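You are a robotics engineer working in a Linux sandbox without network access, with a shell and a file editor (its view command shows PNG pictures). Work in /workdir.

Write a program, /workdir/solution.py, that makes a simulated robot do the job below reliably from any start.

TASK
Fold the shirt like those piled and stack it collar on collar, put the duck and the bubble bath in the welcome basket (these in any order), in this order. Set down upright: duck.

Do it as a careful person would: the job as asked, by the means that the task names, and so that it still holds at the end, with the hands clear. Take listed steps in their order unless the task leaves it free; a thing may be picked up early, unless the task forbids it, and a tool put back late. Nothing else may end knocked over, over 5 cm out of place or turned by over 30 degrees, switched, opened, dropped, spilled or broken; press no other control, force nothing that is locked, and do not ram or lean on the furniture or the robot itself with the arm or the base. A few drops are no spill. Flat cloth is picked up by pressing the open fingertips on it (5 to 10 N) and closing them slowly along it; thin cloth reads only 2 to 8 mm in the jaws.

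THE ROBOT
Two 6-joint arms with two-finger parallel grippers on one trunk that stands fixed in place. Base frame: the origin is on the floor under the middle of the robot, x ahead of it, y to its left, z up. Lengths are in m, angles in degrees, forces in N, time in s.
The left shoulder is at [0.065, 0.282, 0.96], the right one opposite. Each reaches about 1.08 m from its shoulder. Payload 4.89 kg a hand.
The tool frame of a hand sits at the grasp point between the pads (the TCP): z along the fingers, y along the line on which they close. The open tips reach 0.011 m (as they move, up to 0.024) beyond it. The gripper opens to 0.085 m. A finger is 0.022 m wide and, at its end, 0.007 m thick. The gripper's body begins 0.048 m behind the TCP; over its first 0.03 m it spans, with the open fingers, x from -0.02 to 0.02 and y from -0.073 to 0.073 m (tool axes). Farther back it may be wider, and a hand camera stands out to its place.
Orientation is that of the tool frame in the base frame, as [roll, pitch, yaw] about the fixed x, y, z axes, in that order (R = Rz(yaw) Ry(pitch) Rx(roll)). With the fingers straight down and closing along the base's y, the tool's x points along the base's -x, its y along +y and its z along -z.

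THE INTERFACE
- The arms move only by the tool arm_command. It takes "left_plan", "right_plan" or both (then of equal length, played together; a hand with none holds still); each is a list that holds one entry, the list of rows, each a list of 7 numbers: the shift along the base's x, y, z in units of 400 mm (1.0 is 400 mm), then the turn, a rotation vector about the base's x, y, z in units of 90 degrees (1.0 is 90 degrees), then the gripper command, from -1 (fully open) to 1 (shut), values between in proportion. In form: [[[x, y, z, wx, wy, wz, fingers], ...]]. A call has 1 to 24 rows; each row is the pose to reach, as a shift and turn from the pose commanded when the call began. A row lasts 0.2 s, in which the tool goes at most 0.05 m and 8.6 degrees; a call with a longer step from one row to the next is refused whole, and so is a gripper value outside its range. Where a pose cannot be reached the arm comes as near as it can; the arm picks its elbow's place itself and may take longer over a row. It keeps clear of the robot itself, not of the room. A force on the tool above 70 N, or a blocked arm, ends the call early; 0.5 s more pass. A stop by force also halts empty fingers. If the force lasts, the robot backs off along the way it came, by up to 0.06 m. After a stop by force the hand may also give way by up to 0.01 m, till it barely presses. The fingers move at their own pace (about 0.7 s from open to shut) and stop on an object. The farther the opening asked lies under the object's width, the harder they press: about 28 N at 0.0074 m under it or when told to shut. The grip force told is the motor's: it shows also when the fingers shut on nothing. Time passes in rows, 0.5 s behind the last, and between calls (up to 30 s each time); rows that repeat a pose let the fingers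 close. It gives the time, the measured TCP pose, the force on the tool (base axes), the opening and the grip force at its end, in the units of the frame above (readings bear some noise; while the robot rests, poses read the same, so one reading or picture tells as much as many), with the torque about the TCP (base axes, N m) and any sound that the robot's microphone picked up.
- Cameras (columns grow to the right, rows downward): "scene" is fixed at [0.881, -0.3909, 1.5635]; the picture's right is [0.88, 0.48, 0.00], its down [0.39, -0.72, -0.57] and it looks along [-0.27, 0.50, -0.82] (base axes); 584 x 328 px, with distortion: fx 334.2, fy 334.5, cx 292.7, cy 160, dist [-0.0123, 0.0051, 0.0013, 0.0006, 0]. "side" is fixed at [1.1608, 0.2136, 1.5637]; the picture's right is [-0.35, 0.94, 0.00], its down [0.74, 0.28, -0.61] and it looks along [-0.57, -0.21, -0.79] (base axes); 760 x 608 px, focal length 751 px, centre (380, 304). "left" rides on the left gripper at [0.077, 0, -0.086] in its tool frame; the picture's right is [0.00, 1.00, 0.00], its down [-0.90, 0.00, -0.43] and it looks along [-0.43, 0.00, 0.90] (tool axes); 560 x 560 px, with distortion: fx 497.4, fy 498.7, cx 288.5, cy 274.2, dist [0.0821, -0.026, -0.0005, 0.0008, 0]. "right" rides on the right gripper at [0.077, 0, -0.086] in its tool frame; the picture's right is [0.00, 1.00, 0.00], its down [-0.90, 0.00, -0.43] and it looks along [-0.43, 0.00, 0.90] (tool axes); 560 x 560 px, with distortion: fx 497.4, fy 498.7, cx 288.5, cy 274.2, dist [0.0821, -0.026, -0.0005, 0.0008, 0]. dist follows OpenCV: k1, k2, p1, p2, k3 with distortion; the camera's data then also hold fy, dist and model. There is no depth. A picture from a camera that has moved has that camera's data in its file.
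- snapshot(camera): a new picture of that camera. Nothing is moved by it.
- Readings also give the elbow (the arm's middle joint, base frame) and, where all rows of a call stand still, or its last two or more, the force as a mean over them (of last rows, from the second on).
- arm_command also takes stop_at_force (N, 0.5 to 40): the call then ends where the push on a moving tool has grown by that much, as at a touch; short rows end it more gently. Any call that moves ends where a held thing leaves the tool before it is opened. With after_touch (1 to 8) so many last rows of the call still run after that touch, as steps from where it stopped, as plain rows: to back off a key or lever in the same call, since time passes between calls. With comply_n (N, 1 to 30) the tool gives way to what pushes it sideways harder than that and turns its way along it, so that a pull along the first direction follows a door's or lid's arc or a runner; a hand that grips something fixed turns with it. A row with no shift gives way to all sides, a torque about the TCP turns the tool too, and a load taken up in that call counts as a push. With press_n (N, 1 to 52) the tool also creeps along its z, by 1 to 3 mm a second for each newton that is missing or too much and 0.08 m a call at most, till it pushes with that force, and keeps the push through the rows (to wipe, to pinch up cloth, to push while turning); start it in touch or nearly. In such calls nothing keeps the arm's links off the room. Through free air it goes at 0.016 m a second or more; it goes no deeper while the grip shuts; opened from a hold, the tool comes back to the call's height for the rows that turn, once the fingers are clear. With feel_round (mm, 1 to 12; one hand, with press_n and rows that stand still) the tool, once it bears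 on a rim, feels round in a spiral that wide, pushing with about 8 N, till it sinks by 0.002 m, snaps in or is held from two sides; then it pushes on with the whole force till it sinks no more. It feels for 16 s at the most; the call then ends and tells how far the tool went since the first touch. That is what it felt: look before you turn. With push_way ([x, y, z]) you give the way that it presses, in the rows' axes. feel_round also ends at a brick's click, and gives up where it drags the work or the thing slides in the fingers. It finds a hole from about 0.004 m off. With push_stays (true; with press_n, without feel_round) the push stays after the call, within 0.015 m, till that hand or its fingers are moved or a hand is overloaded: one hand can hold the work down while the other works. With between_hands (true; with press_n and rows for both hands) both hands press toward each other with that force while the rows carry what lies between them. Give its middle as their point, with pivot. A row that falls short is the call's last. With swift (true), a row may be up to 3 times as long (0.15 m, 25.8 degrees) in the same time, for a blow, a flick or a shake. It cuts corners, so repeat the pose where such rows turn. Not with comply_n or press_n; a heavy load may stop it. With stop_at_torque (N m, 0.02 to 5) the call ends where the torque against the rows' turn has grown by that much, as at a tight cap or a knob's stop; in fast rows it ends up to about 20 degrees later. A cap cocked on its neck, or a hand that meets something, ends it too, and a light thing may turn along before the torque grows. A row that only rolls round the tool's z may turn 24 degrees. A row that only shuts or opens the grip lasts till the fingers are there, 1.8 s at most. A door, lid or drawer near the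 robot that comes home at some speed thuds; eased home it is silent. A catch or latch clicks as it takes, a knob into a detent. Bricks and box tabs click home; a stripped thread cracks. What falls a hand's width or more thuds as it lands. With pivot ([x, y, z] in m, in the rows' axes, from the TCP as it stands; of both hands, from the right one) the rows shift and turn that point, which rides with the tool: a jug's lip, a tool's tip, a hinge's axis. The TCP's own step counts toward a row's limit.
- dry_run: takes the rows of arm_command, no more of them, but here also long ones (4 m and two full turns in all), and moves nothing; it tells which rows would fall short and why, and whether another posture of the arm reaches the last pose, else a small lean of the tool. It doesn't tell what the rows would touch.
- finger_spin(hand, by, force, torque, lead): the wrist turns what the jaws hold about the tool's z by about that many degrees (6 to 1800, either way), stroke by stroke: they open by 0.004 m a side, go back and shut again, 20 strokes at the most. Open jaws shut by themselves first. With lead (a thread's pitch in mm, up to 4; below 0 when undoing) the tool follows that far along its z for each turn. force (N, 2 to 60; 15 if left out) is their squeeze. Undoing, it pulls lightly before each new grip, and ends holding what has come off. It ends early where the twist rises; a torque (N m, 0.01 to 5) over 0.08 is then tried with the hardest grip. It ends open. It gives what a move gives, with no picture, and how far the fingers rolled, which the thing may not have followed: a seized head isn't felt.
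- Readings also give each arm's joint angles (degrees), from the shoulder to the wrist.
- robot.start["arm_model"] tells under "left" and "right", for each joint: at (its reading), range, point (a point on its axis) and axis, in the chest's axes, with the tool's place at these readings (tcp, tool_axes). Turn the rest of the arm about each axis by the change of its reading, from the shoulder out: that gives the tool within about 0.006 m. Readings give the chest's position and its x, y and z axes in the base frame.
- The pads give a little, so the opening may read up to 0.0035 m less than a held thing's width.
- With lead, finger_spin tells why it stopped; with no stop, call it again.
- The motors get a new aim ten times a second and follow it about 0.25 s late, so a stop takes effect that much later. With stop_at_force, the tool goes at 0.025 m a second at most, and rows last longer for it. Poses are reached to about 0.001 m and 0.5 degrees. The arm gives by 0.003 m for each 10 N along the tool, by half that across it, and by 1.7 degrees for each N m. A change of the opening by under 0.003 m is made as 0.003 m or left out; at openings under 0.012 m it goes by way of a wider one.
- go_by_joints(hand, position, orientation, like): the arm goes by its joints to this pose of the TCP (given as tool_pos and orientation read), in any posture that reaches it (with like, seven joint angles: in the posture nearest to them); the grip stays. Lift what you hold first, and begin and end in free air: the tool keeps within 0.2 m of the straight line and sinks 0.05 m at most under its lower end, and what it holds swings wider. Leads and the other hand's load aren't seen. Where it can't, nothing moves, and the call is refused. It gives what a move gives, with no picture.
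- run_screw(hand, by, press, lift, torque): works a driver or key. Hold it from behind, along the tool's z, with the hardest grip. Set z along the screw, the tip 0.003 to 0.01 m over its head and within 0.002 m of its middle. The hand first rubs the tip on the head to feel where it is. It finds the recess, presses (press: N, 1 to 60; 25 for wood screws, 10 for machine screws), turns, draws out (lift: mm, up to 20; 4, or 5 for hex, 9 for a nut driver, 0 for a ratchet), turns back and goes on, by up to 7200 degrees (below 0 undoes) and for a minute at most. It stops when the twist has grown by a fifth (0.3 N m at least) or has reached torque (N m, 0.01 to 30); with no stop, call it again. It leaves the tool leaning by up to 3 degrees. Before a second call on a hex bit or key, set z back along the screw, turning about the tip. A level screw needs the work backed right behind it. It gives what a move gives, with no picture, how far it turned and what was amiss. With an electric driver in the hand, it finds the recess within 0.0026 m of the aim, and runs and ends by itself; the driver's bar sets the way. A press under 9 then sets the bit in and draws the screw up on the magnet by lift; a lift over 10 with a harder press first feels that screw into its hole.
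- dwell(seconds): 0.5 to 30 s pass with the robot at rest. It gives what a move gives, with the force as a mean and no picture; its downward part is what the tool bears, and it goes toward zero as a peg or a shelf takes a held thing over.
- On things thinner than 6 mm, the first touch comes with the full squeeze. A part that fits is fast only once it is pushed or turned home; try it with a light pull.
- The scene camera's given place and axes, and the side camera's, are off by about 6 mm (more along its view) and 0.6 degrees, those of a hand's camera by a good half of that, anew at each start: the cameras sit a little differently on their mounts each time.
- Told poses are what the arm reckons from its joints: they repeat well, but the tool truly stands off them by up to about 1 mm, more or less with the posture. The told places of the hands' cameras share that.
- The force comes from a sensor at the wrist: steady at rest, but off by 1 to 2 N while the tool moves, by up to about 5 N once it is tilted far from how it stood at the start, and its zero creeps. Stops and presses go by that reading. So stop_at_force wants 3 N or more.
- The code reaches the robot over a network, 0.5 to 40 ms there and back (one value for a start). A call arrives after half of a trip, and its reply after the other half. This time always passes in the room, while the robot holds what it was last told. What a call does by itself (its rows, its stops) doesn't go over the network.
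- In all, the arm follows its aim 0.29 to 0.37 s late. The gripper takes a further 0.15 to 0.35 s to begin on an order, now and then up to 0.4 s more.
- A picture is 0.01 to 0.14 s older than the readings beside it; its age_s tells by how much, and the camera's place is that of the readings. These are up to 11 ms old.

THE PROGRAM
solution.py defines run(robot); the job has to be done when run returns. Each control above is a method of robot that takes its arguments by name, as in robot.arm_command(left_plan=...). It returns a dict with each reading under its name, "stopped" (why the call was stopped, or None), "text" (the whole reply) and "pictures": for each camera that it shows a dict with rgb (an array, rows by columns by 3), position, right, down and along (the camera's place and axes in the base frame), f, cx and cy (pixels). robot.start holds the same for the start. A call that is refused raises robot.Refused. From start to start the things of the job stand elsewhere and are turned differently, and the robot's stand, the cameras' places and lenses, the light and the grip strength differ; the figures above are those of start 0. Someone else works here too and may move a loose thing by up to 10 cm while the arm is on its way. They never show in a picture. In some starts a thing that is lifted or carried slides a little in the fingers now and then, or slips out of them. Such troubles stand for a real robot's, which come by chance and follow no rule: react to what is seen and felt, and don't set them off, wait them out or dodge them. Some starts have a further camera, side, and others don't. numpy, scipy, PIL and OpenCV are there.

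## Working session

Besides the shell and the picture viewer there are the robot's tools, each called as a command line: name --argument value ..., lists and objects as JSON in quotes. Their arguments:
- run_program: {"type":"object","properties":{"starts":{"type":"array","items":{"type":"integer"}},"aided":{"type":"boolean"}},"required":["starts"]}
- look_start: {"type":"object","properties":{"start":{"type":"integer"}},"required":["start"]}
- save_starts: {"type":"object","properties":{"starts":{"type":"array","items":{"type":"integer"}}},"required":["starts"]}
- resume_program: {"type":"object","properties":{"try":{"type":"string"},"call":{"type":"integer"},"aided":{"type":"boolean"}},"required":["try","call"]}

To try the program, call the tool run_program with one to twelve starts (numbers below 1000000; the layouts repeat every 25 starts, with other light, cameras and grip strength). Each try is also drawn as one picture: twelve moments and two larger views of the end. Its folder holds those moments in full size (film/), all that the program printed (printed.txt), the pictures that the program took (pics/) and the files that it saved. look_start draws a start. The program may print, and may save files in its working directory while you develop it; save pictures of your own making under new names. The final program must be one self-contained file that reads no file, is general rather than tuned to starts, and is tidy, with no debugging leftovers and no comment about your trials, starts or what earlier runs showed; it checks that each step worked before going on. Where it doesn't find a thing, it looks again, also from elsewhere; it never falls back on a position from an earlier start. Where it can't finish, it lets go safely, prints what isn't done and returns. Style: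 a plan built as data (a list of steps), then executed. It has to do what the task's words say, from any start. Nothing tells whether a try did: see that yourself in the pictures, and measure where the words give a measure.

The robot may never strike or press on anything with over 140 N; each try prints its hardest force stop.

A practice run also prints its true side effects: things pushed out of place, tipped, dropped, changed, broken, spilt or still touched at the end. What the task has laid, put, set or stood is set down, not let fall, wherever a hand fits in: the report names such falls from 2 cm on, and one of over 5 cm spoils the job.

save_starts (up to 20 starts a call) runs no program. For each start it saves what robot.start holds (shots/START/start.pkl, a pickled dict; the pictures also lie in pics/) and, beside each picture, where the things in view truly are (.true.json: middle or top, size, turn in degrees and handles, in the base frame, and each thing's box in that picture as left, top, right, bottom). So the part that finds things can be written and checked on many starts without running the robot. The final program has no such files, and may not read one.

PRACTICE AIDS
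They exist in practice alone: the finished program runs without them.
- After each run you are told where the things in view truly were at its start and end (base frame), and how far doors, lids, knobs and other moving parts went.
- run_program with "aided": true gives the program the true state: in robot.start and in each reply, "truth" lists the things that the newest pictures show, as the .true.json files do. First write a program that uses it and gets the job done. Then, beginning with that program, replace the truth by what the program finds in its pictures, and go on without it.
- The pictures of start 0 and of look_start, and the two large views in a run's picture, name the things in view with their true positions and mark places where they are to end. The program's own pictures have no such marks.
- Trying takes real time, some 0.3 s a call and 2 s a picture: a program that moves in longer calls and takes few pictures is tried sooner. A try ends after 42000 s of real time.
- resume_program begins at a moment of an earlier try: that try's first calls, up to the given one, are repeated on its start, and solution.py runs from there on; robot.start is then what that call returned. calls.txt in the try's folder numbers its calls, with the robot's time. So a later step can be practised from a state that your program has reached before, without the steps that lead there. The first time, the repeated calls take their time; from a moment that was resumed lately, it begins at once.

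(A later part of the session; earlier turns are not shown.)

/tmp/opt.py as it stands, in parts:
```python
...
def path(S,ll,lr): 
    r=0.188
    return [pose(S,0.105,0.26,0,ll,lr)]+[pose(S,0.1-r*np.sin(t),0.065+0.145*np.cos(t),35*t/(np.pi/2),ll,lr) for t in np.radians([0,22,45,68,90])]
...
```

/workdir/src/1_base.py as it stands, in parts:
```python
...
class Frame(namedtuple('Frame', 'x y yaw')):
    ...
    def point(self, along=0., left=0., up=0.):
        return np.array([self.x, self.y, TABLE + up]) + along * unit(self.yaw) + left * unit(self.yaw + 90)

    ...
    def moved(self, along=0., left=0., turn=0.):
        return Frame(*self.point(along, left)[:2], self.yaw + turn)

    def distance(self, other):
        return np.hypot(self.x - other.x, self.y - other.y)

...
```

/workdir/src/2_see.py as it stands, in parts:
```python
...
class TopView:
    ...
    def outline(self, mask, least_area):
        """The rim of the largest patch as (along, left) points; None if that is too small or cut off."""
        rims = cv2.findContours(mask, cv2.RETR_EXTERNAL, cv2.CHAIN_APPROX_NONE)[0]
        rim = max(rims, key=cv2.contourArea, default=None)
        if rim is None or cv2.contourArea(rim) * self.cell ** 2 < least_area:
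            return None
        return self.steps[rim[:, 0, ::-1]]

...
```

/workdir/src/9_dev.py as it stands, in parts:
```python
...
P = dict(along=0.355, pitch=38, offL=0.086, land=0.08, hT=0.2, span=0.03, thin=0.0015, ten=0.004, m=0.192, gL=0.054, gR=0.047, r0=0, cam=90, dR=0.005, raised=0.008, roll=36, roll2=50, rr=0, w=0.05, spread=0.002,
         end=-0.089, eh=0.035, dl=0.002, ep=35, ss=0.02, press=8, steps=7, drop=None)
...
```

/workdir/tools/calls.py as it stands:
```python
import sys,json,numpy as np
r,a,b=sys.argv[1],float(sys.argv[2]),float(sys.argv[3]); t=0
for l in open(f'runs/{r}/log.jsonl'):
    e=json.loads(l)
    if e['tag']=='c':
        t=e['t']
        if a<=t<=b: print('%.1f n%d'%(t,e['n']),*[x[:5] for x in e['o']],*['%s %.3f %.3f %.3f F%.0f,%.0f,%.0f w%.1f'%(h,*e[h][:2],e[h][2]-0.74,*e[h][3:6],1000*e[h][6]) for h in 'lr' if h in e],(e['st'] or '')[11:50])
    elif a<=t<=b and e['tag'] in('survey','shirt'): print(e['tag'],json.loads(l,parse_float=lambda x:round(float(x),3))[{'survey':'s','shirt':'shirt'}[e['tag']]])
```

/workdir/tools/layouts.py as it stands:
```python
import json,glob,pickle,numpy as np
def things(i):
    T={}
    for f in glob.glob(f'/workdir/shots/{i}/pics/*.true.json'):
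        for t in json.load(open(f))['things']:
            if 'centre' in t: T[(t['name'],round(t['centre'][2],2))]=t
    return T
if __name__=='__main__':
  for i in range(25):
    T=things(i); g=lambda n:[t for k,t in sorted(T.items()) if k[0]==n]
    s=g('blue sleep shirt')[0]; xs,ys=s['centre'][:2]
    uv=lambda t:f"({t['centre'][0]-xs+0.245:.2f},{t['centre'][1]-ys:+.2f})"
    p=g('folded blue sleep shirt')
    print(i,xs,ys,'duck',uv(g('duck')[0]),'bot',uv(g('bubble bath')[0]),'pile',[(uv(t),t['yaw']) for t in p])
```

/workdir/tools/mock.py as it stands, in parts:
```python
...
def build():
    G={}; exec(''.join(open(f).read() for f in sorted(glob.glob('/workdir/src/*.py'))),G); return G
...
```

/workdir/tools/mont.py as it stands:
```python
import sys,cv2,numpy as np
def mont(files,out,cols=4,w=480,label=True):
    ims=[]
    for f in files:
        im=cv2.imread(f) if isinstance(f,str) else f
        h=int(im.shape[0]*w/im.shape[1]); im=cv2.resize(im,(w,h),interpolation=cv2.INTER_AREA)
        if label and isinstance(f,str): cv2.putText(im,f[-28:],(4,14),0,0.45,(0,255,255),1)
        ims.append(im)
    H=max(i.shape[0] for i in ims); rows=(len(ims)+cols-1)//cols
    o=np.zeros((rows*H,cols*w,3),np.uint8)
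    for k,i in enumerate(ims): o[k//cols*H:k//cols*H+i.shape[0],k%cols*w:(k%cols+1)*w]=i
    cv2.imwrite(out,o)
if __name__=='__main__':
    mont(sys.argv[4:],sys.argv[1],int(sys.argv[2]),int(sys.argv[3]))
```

View /workdir/v/a.png

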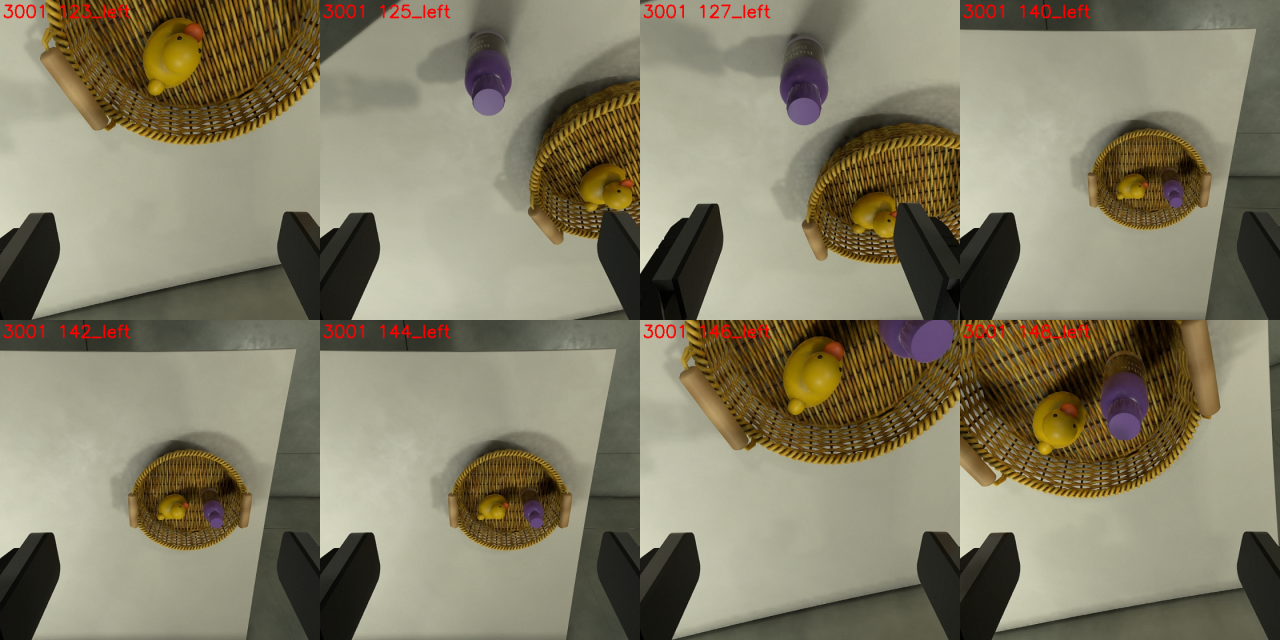

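```bash
cd /workdir && python3 tools/calls.py 030_start3002 150 300 | cut -c1-150; ls runs/030_start3002/film
```

```text
153.2 n16 r 0.703 -0.402 0.304 F-0,0,0 w85.1 
157.6 n18 r 0.720 -0.459 0.092 F0,0,1 w85.1 
159.9 n12 stop_ r 0.720 -0.459 0.060 F0,0,2 w85.1 row 9 (right hand): the force on the to
162.2 n8 press push_ r 0.720 -0.459 0.059 F-0,-0,8 w85.7 
165.6 n13 press push_ r 0.813 -0.685 0.057 F-1,3,8 w86.4 
167.4 n1 r 0.813 -0.685 0.138 F-0,-0,1 w85.1 
167.4 n2 r 0.813 -0.685 0.138 F-0,-0,1 w85.1 
170.2 n10 r 0.798 -0.632 0.308 F-0,-0,0 w85.1 
173.2 n11 r 0.500 -0.250 0.340 F-0,0,-0 w85.1 
175.5 n8 l 0.704 0.028 0.405 F0,0,0 w82.8 
176.4 n1 l 0.704 0.028 0.405 F0,0,0 w82.8 
177.7 n1 l 0.704 0.028 0.405 F0,0,0 w82.8 
180.5 n6 l 0.736 0.107 0.195 F0,-0,0 w85.1 
182.1 n2 l 0.738 0.029 0.196 F-0,1,0 w85.1 
survey [[[0.737, 0.108, 70.0], 0, 0.0], [[0.74, 0.031, 0.0], 0, 0.0]]
183.7 n4 l 0.739 0.031 0.185 F-0,0,0 w69.9 
185.0 n2 l 0.742 0.031 0.116 F-0,0,0 w56.0 
188.3 n13 stop_ l 0.742 0.031 0.055 F-0,-0,0 w56.0 
190.5 n1 l 0.742 0.031 0.055 F-0,-0,1 w32.5 
192.5 n9 l 0.822 0.072 0.140 F-1,-0,0 w26.8 row 7 (left hand): the held thing left 
193.6 n2 l 0.822 0.072 0.200 F-0,0,-1 w26.8 
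194.5 n1 r 0.500 -0.250 0.340 F0,1,-0 w85.1 
197.0 n9 l 0.705 0.028 0.410 F0,0,-1 w85.1 
197.9 n1 l 0.705 0.028 0.410 F1,-0,-0 w85.1 
199.2 n1 l 0.705 0.028 0.410 F0,-0,-1 w85.1 
201.3 n6 l 0.737 0.107 0.200 F0,-0,-0 w85.1 
203.3 n4 l 0.803 -0.017 0.200 F-0,1,0 w85.1 
survey [[[0.738, 0.108, 70.0], 0, 0.0], [[0.804, -0.015, 40.0], 90, 0.0]]
207.5 n13 l 0.738 0.108 0.190 F1,0,-1 w70.5 
209.9 n3 l 0.737 0.101 0.091 F0,0,0 w67.3 
213.0 n12 stop_ l 0.737 0.102 0.031 F0,0,-0 w67.3 
215.2 n1 l 0.737 0.102 0.031 F0,1,0 w44.8 
219.7 n19 l 0.916 0.044 0.116 F-1,-0,-0 w44.8 
220.8 n2 l 0.916 0.044 0.058 F-0,1,-0 w44.8 
222.7 n6 stop_ l 0.916 0.043 0.038 F0,0,1 w44.8 row 6 (left hand): the force on the too
224.0 n1 l 0.916 0.043 0.038 F-0,0,0 w63.6 
225.3 n3 l 0.916 0.044 0.158 F-0,0,-1 w63.6 
226.2 n1 r 0.500 -0.250 0.340 F0,0,-1 w85.1 
228.5 n8 l 0.705 0.029 0.410 F0,0,-0 w85.1 
229.5 n1 l 0.705 0.029 0.410 F0,0,-1 w85.1 
230.8 n1 l 0.705 0.029 0.410 F0,0,-0 w85.1 
233.0 n7 l 0.920 0.044 0.200 F0,0,0 w85.1 
234.7 n3 l 0.803 -0.016 0.200 F0,1,0 w85.1 
survey [[[0.918, 0.045, 300.0], 0, 0.007], [[0.804, -0.016, 40.0], 90, 0.0]]
236.1 n3 l 0.803 -0.015 0.190 F-0,0,0 w70.5 
237.5 n3 l 0.805 -0.014 0.088 F-0,0,0 w56.4 
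240.4 n13 stop_ l 0.804 -0.015 0.044 F-0,0,-0 w56.4 row 12 (left hand): the force on the to
241.9 n4 l 0.804 -0.015 0.201 F-0,0,-1 w56.4 
242.8 n1 r 0.500 -0.250 0.340 F0,1,-0 w85.1 
244.9 n7 l 0.704 0.029 0.410 F0,0,-0 w85.1 
245.9 n1 l 0.705 0.029 0.411 F-0,0,-1 w85.1 
247.2 n1 l 0.705 0.029 0.411 F0,-0,-0 w85.1 
249.4 n7 l 0.914 0.041 0.201 F-0,0,-0 w85.1 
251.1 n3 l 0.803 -0.017 0.200 F0,1,-0 w85.1 
survey [[[0.913, 0.042, 300.0], 0, 0.007], [[0.804, -0.016, 40.0], 90, 0.0]]
252.5 n3 l 0.804 -0.015 0.191 F-0,0,0 w69.9 
254.0 n3 l 0.805 -0.015 0.089 F-0,0,0 w56.0 
257.3 n13 stop_ l 0.806 -0.015 0.029 F0,0,1 w56.0 
263.0 n1 l 0.806 -0.015 0.031 F-1,1,5 w40.9 
267.1 n17 l 0.730 -0.096 0.113 F0,1,-2 w38.8 
268.2 n2 l 0.729 -0.096 0.050 F1,1,2 w39.1 
269.6 n6 stop_ l 0.729 -0.096 0.040 F-0,0,2 w39.1 row 4 (left hand): the force on the too
271.1 n1 l 0.730 -0.096 0.040 F0,1,-0 w57.2 
272.4 n3 l 0.730 -0.096 0.159 F0,0,-0 w57.2 
273.3 n1 r 0.500 -0.250 0.340 F0,1,-0 w85.1 
275.4 n7 l 0.706 0.024 0.410 F-0,0,-0 w85.1 
276.7 n2 l 0.676 0.054 0.449 F0,1,-0 w85.1 
278.1 n3 l 0.646 0.165 0.470 F0,-1,-0 w85.1 
280.0 n5 l 0.645 -0.017 0.469 F0,1,0 w85.1 
281.5 n4 l 0.746 0.074 0.429 F0,-0,0 w85.1 
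283.9 n8 l 0.500 0.300 0.339 F0,0,-0 w85.1 r 0.500 -0.250 0.340 F-0,0,-0 w85.1 
286.3 n8 l 0.706 0.023 0.409 F-0,0,-0 w85.1 
287.4 n2 l 0.676 0.054 0.449 F0,-0,-1 w85.1 
288.9 n3 l 0.645 0.164 0.470 F0,0,-0 w85.1 
290.9 n5 l 0.646 -0.016 0.469 F0,1,-0 w85.1 
292.4 n4 l 0.747 0.074 0.429 F-0,0,-0 w85.1 
294.9 n8 l 0.501 0.299 0.339 F0,0,0 w85.1 r 0.500 -0.250 0.340 F-0,0,-0 w85.1 
297.2 n8 l 0.706 0.023 0.409 F0,0,-0 w85.1 
298.4 n2 l 0.676 0.054 0.449 F0,0,-0 w85.1 
299.7 n3 l 0.646 0.164 0.469 F0,-0,-0 w85.1 
00_0s.png
01_18s.png
02_41s.png
03_60s.png
04_82s.png
05_99s.png
06_136s.png
07_162s.png
08_194s.png
09_233s.png
10_295s.png
11_330s.png
```

View /workdir/runs/030_start3002/film.png

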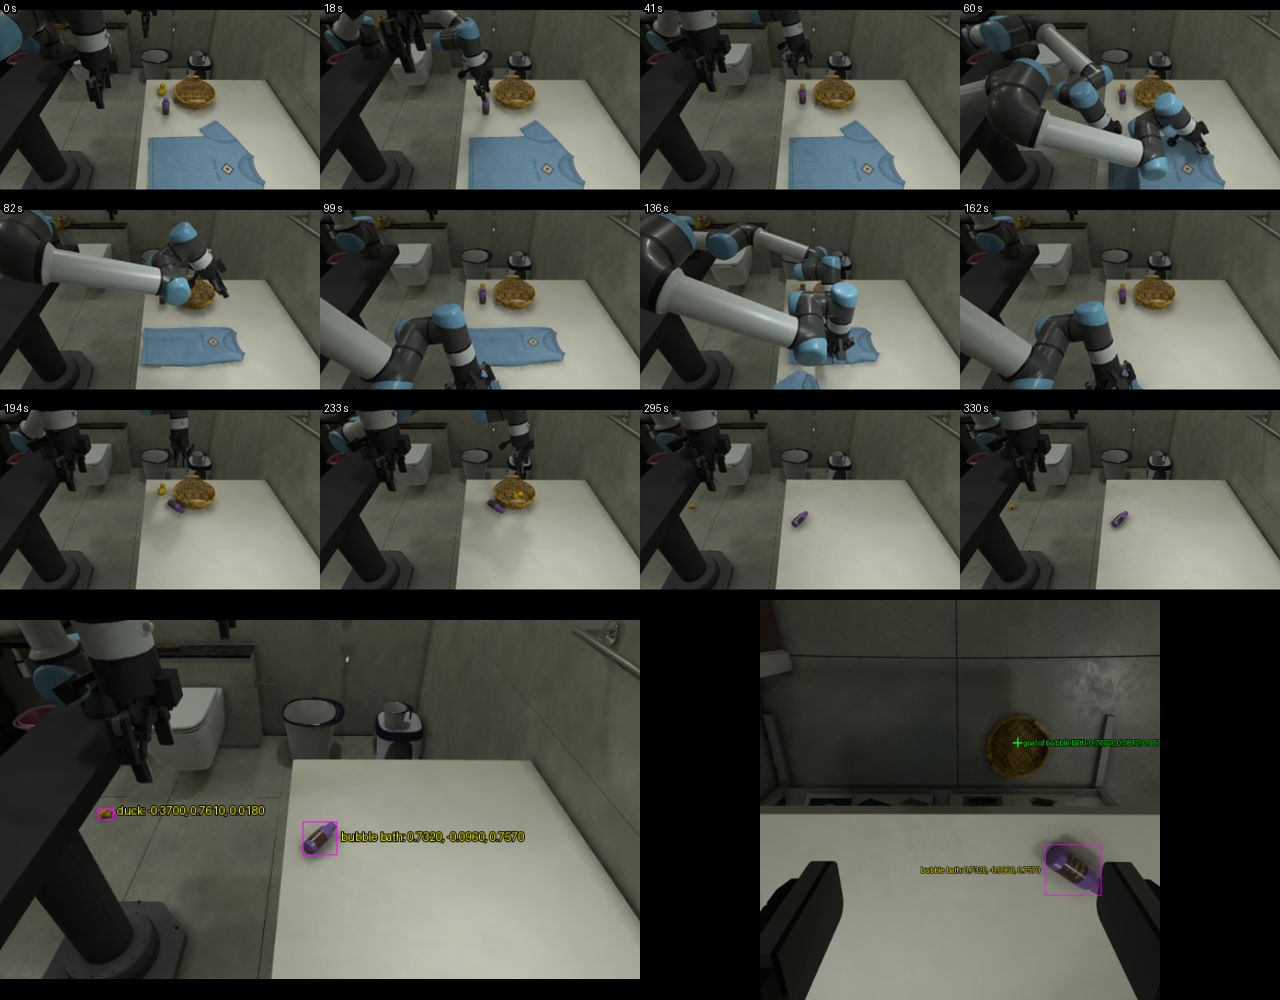

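```bash
cd /workdir && python3 tools/rep.py s 030 >/dev/null; cat tools/strips.py | head -30; python3 tools/strips.py 030
```

```text
import sys,glob,cv2,json; sys.path.insert(0,'/workdir/tools')
import numpy as np
ims=[]
for r in sorted(sum([glob.glob(f'runs/{a}*') for a in sys.argv[1:]],[])):
    for f in sorted(glob.glob(r+'/dev_strip*.png')):
        im=cv2.resize(cv2.imread(f)[:,95:305],(126,240),interpolation=cv2.INTER_AREA); cv2.putText(im,r.split('start')[1],(4,232),0,0.6,(0,0,255),2); ims.append(im)
while len(ims)%12: ims.append(ims[0]*0)
cv2.imwrite('v/a.png',np.vstack([np.hstack(ims[i:i+12]) for i in range(0,len(ims),12)]))
```

View /workdir/v/a.png

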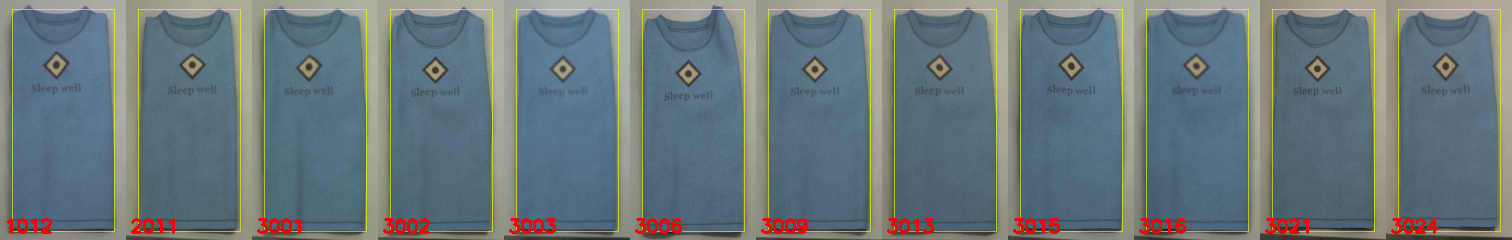

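```bash
cd /workdir && ls tools; ls runs/030_start3001/pics | head -8; cat runs/030_start3001/pics/123_left.json; echo; cat runs/030_start3001/pics/123_left.true.json 2>/dev/null | head -c 600; nproc
```

```text
calls.py
crop.py
geo.py
last.py
layouts.py
lib.py
mk.sh
mock.py
mont.py
pick.py
q.sh
rep.py
seq.py
sets.py
strips.py
top.py
tops.py
tpile.py
tsee.py
000_left.json
000_left.png
000_right.json
000_right.png
000_scene.json
000_scene.png
000_side.json
000_side.png
{"position": [0.8294, 0.0718, 1.004], "right": [0.4135, 0.9105, -0.0018], "down": [0.6964, -0.3151, 0.6449], "along": [0.5865, -0.2678, -0.7644], "f": 497.4, "cx": 288.5, "cy": 274.2, "fy": 498.7, "dist": [0.0821, -0.026, -0.0005, 0.0008, 0], "model": "radial", "age_s": 0.025}
2
```

```bash
cd /workdir && cat > tools/duckscore.py <<'E'
import sys,glob,json,os; sys.path.insert(0,'/workdir/tools')
import numpy as np,cv2
from mock import build
G=build(); F=G['Frame']
def load(f):
    p=json.load(open(f[:-4]+'.json')); p['rgb']=cv2.imread(f)[:,:,::-1]; return p
def scores(p,thing,near,reach,basket):
    TopView,drawing,Rotation=G['TopView'],G['drawing'],G['Rotation']
    view=TopView(p,F(near.x,near.y,0.),reach,0.6*thing.height,cell=0.002); o=view.outline(thing.colours[0](view),0.0005)
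    if o is None: return None
    patch=view.frame.moved(*o.mean(0)); floor=0.007 if patch.distance(basket)<0.105 else 0; out=[]
    for rest in thing.rests:
        view=TopView(p,patch,0.115,floor+rest.height); origin=patch.point(up=floor+rest.height); seen=[np.float32(c(view)) for c in thing.colours]; b=(0,0)
        for yaw in range(0,360,10):
            d=drawing(thing,Rotation.from_euler('xz',[rest.roll,yaw],degrees=True),origin,np.array(p['position']),view.cell)
            sh=sum(w*cv2.matchTemplate(a,c,cv2.TM_CCORR) for w,a,c in zip((1,2),seen,d)); ar=sum(w*(a.sum()+c.sum()) for w,a,c in zip((1,2),seen,d))
            b=max(b,(2*sh.max()/ar,yaw))
        out.append(b)
    return patch,floor,out
if __name__=='__main__':
  for r in sorted(sum([glob.glob(f'runs/{a}*') for a in sys.argv[1:]],[])):
    n=int(r.split('start')[1])%25
    from layouts import things
    s=[t for k,t in things(n).items() if k[0]=='blue sleep shirt'][0]['centre']; B=F(s[0]+0.005,s[1]+0.4,0); o=[]
    for f in sorted(glob.glob(r+'/pics/*_left.png'))[1:26]:
        p=load(f); hi=p['position'][2]>1.15
        a=np.array(p['along']); P=np.array(p['position']); h=a[:2]/np.linalg.norm(a[:2]); near=F(s[0]-0.045,s[1]+0.36,0) if hi else F(*(P[:2]+0.097*h),0)
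        sc=scores(p,G['DUCK'],near,0.4 if hi else 0.06,B)
        if sc is None or (not hi and sc[0].distance(near)>0.025): continue
        u,l=sc[2][0][0],max(sc[2][1][0],sc[2][2][0]); e=('H' if hi else 'c')+('b' if sc[1] else '')+'%.0f%+.0f'%(100*u,100*(u-l))
        if not o or o[-1]!=e: o.append(e)
    print(r[5:],*o)
E
OMP_NUM_THREADS=1 timeout 570 python3 tools/duckscore.py 030 > /tmp/a.txt & OMP_NUM_THREADS=1 timeout 570 python3 tools/duckscore.py 028 > /tmp/b.txt; wait; cat /tmp/a.txt /tmp/b.txt
```

```text
030_start1012 H92+8 H92+9 H93+9 c92+12 H92+8 H92+9 H92+8 c91+11 H93+9 H92+9 H93+9 c92+11 c91+14 Hb88+8 Hb88+7 Hb88+5 cb89+7
030_start2011 H91+6 H90+5 H91+6 c92+10 c89+11 H90+6 H89+6 H89+7 c92+11 H88+5 H90+6 H89+7 c91+15 c92+11 Hb90+6 Hb91+6 Hb88+4 cb85+8 Hb91+6
030_start3001 H90+8 H90+7 H90+8 c89+3 H89+7 H90+7 c89+2 c88+6 Hb85-2 Hb85-1 Hb86-0 cb87-1 Hb85-2 Hb86-2 cb87-1 cb86+3 Hb88+1 Hb87+1
030_start3002 H92+10 H93+11 c93+6 H92+10 H92+11 c93+5 H92+10 H92+11 c92+5 H93+11 H92+10 H93+10 c93+5 c88+13 Hb92+7 Hb92+6
030_start3003 H91+8 H93+8 H92+8 c95+6 H92+7 H93+9 H93+8 c95+7 H93+8 H93+9 H91+7 c95+7 H92+7 H93+10 H92+8 c95+6 c81+8 Hb88+0 Hb89+1
030_start3006 H89+6 H90+7 H89+6 c92+6 c88+10 H86+6 H86+7 c88+9 H86+6 c87+10 c87+9 Hb90+5 Hb90+6 cb89+4 Hb90+5 Hb89+3
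030_start3009 H93+10 H93+9 c94+6 H94+9 H93+9 H92+9 c93+5 H93+9 H94+10 H93+10 c94+6 c88+8 Hb89+2 Hb88+2 cb90+4 Hb88+1 Hb89+2 Hb89+3
030_start3013 H92+10 H91+10 c91+8 H91+10 c90+8 H91+10 c90+7 c89+9 Hb87+2 Hb87+1 cb88+4 Hb87+0 Hb86-1
030_start3015 H89+10 H90+11 H90+10 c92+4 H90+9 H91+9 H89+9 c90+4 H91+11 H92+10 c92+6 Hb90+7 Hb90+8 Hb90+9 cb89+5
030_start3016 H89+8 c89+9 H89+8 c89+9 c88+9 Hb88+4 Hb87+2 Hb88+3 cb91+6 Hb88+2 Hb88+3 Hb87+2 cb90+5
030_start3021 H89+5 H88+4 H90+6 c93+9 H92+8 H92+7 H92+8 c91+8 H92+8 H92+9 H92+8 c92+9 c89+14 Hb89+7 Hb91+6 Hb90+6 cb92+9 Hb90+6 Hb91+7 Hb91+8
030_start3024 H91+8 c89+7 H91+8 c89+7 H91+8 H91+9 c89+7 c88+7 Hb88+3 Hb87+1 Hb88+2 cb88+1 Hb88+3 Hb88+2
028_start2000 H83+6 H82+8 H83+7 H84+7 c88+5 c86+4 H88+7 H88+8 H87+9 H88+7 H88+8 H88+10 c89+8 H88+7 H88+8 H87+10 H87+8 H87+7 H88+8 H88+11 H87+8
028_start2001 H89+8 H90+8 c91+4 H89+8 H90+8 H89+8 c91+4 c89+9 Hb87+1 cb90+5 Hb87+0 Hb87+1 cb89+4
028_start2002 H90+11 H91+10 c93+6 H90+10 H91+11 H91+10 c93+6 H90+10 H91+11 H90+10 c93+6 H90+10 H91+11 c93+6 c84+12 H92+11 H93+11
028_start2003 H91+8 H93+9 H92+9 c94+6 H91+8 H93+9 c93+8 H92+8 H91+8 c92+5 H92+7 H91+8 c94+6 c83+7 Hb88-1 Hb87-1
028_start2004 H89+8 H91+7 H92+8 c93+5 H92+7 c93+4 H91+6 H91+7 H92+7 c93+4 H92+7 H91+6 c94+4 c80+9 Hb90+7 Hb89+6
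028_start2005 H92+9 H91+9 c93+12 c93+13 H90+10 c92+13 H90+10 H89+10 c92+13 c91+13 Hb90+6 Hb88+6 cb87+9 Hb90+7
028_start2006 H90+6 c91+3 c89+6 H87+6 c88+6 H87+6 H86+6 H87+6 c87+6 c88+7 Hb85-3 Hb83-3 Hb82-5 cb87+1 Hb83-5 Hb85-2
028_start2007 H89+6 c91+9 c90+11 H89+6 H88+6 H89+7 c92+11 H88+5 H89+6 H90+6 c92+10 c92+11 Hb91+7 Hb92+7 cb88+7 Hb92+8 Hb91+8
028_start2008 H89+7 H88+7 H89+7 c92+6 H88+7 H89+7 H88+7 c93+7 H89+7 H88+7 c93+7 c91+14 Hb91+6 cb83+3 Hb90+6
028_start2009 H90+8 H92+8 H93+10 c92+4 H92+10 H91+9 H90+9 c92+4 H92+9 H92+10 H92+9 c92+4 c89+9 Hb87+1 Hb85-0 Hb87+1 cb86+3 Hb84+1 Hb86+2 Hb87+2
028_start2010 H92+10 H93+10 H92+10 c92+11 H92+10 H93+10 c91+12 c89+13 Hb91+6 cb93+11 Hb90+6 Hb91+7 Hb90+6 cb94+11
028_start2011 H91+6 H90+5 H91+6 c92+10 c91+11 H90+8 H89+7 c89+9
```

```bash
cd /workdir && grep -n -E " (190|192|193|194)\.[0-9]" runs/030_start3002/calls.txt | cut -c1-160; printf 'def run(robot):\n    robot.dwell(seconds=1)\n    print(robot.start["text"][:600])\n' > solution.py
```

```text
116:116 190.5 s arm_command
117:117 192.5 s arm_command
118:118 193.6 s arm_command
119:119 194.5 s arm_command
```

resume_program --try "030_start3002" --call 118

```text
start 3002: the program ran to its end; ended at 195 s after 1 calls; force stops 0; side effects: none; picture: runs/031_start3002/film.png
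truly, at the start (base frame, m): blue sleep shirt middle [0.895, -0.335, 0.742], its own corners (two of the hem, then the upper outer ends) [[0.685, -0.191, 0.742], [0.695, -0.492, 0.743], [1.004, -0.561, 0.743], [0.988, -0.101, 0.743]], the middle of its top edge [1.075, -0.329, 0.742], 100% lying open; duck middle [0.739, 0.105, 0.767], turned 159.0 degrees; welcome basket top [0.9, 0.065, 0.747], turned 0.0 degrees; bubble bath middle [0.756, -0.046, 0.786], turned 45.0 degrees; welcome basket middle [0.9, 0.065, 0.775], turned 0.0 degrees
truly, at the end (base frame, m): blue sleep shirt middle [0.803, -0.678, 0.793], its own corners (two of the hem, then the upper outer ends) [[0.901, -0.628, 0.783], [0.876, -0.728, 0.791], [0.853, -0.695, 0.785], [0.838, -0.716, 0.806]], the middle of its top edge [0.901, -0.69, 0.782], 29% lying open; duck middle [0.739, 0.105, 0.767], turned 159.0 degrees; welcome basket top [0.9, 0.065, 0.747], turned 0.0 degrees; bubble bath middle [0.805, -0.02, 0.757], turned 41.0 degrees; welcome basket middle [0.9, 0.065, 0.775], turned 0.0 degrees
time_s: 193.6
left_tool_pos: [0.8217, 0.0718, 0.9399]
left_orientation: [-180.0, 14.7, 110.0]
left_ft_force: [-0.3, 0.2, -0.6]
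left_torque: [-0.07, -0.06, -0.03]
left_width: 0.0268
left_gripper_force: 0.1
left_joint angles: [11.7, 45.9, 0.0, 58.2, 112.0, 77.6, -57.4]
left_elbow: [0.3569, 0.3509, 1.256]
right_tool_pos: [0.5, -0.2497, 1.0803]
right_orientation: [-179.8, -0.1, 179.8]
right_ft_force: [-0.1, 0.5, -0.3]
right_torque: [-0.05, -0.02, -0.02]
right_width: 0.0851
right_gripper_force: 0.0
right_joint angles: [4.7, -4.6, 0.0, 103.6, 98.9, 90.2, 4.9]
right_elbow: [0.0251, -0.4162, 1.384]
le
```

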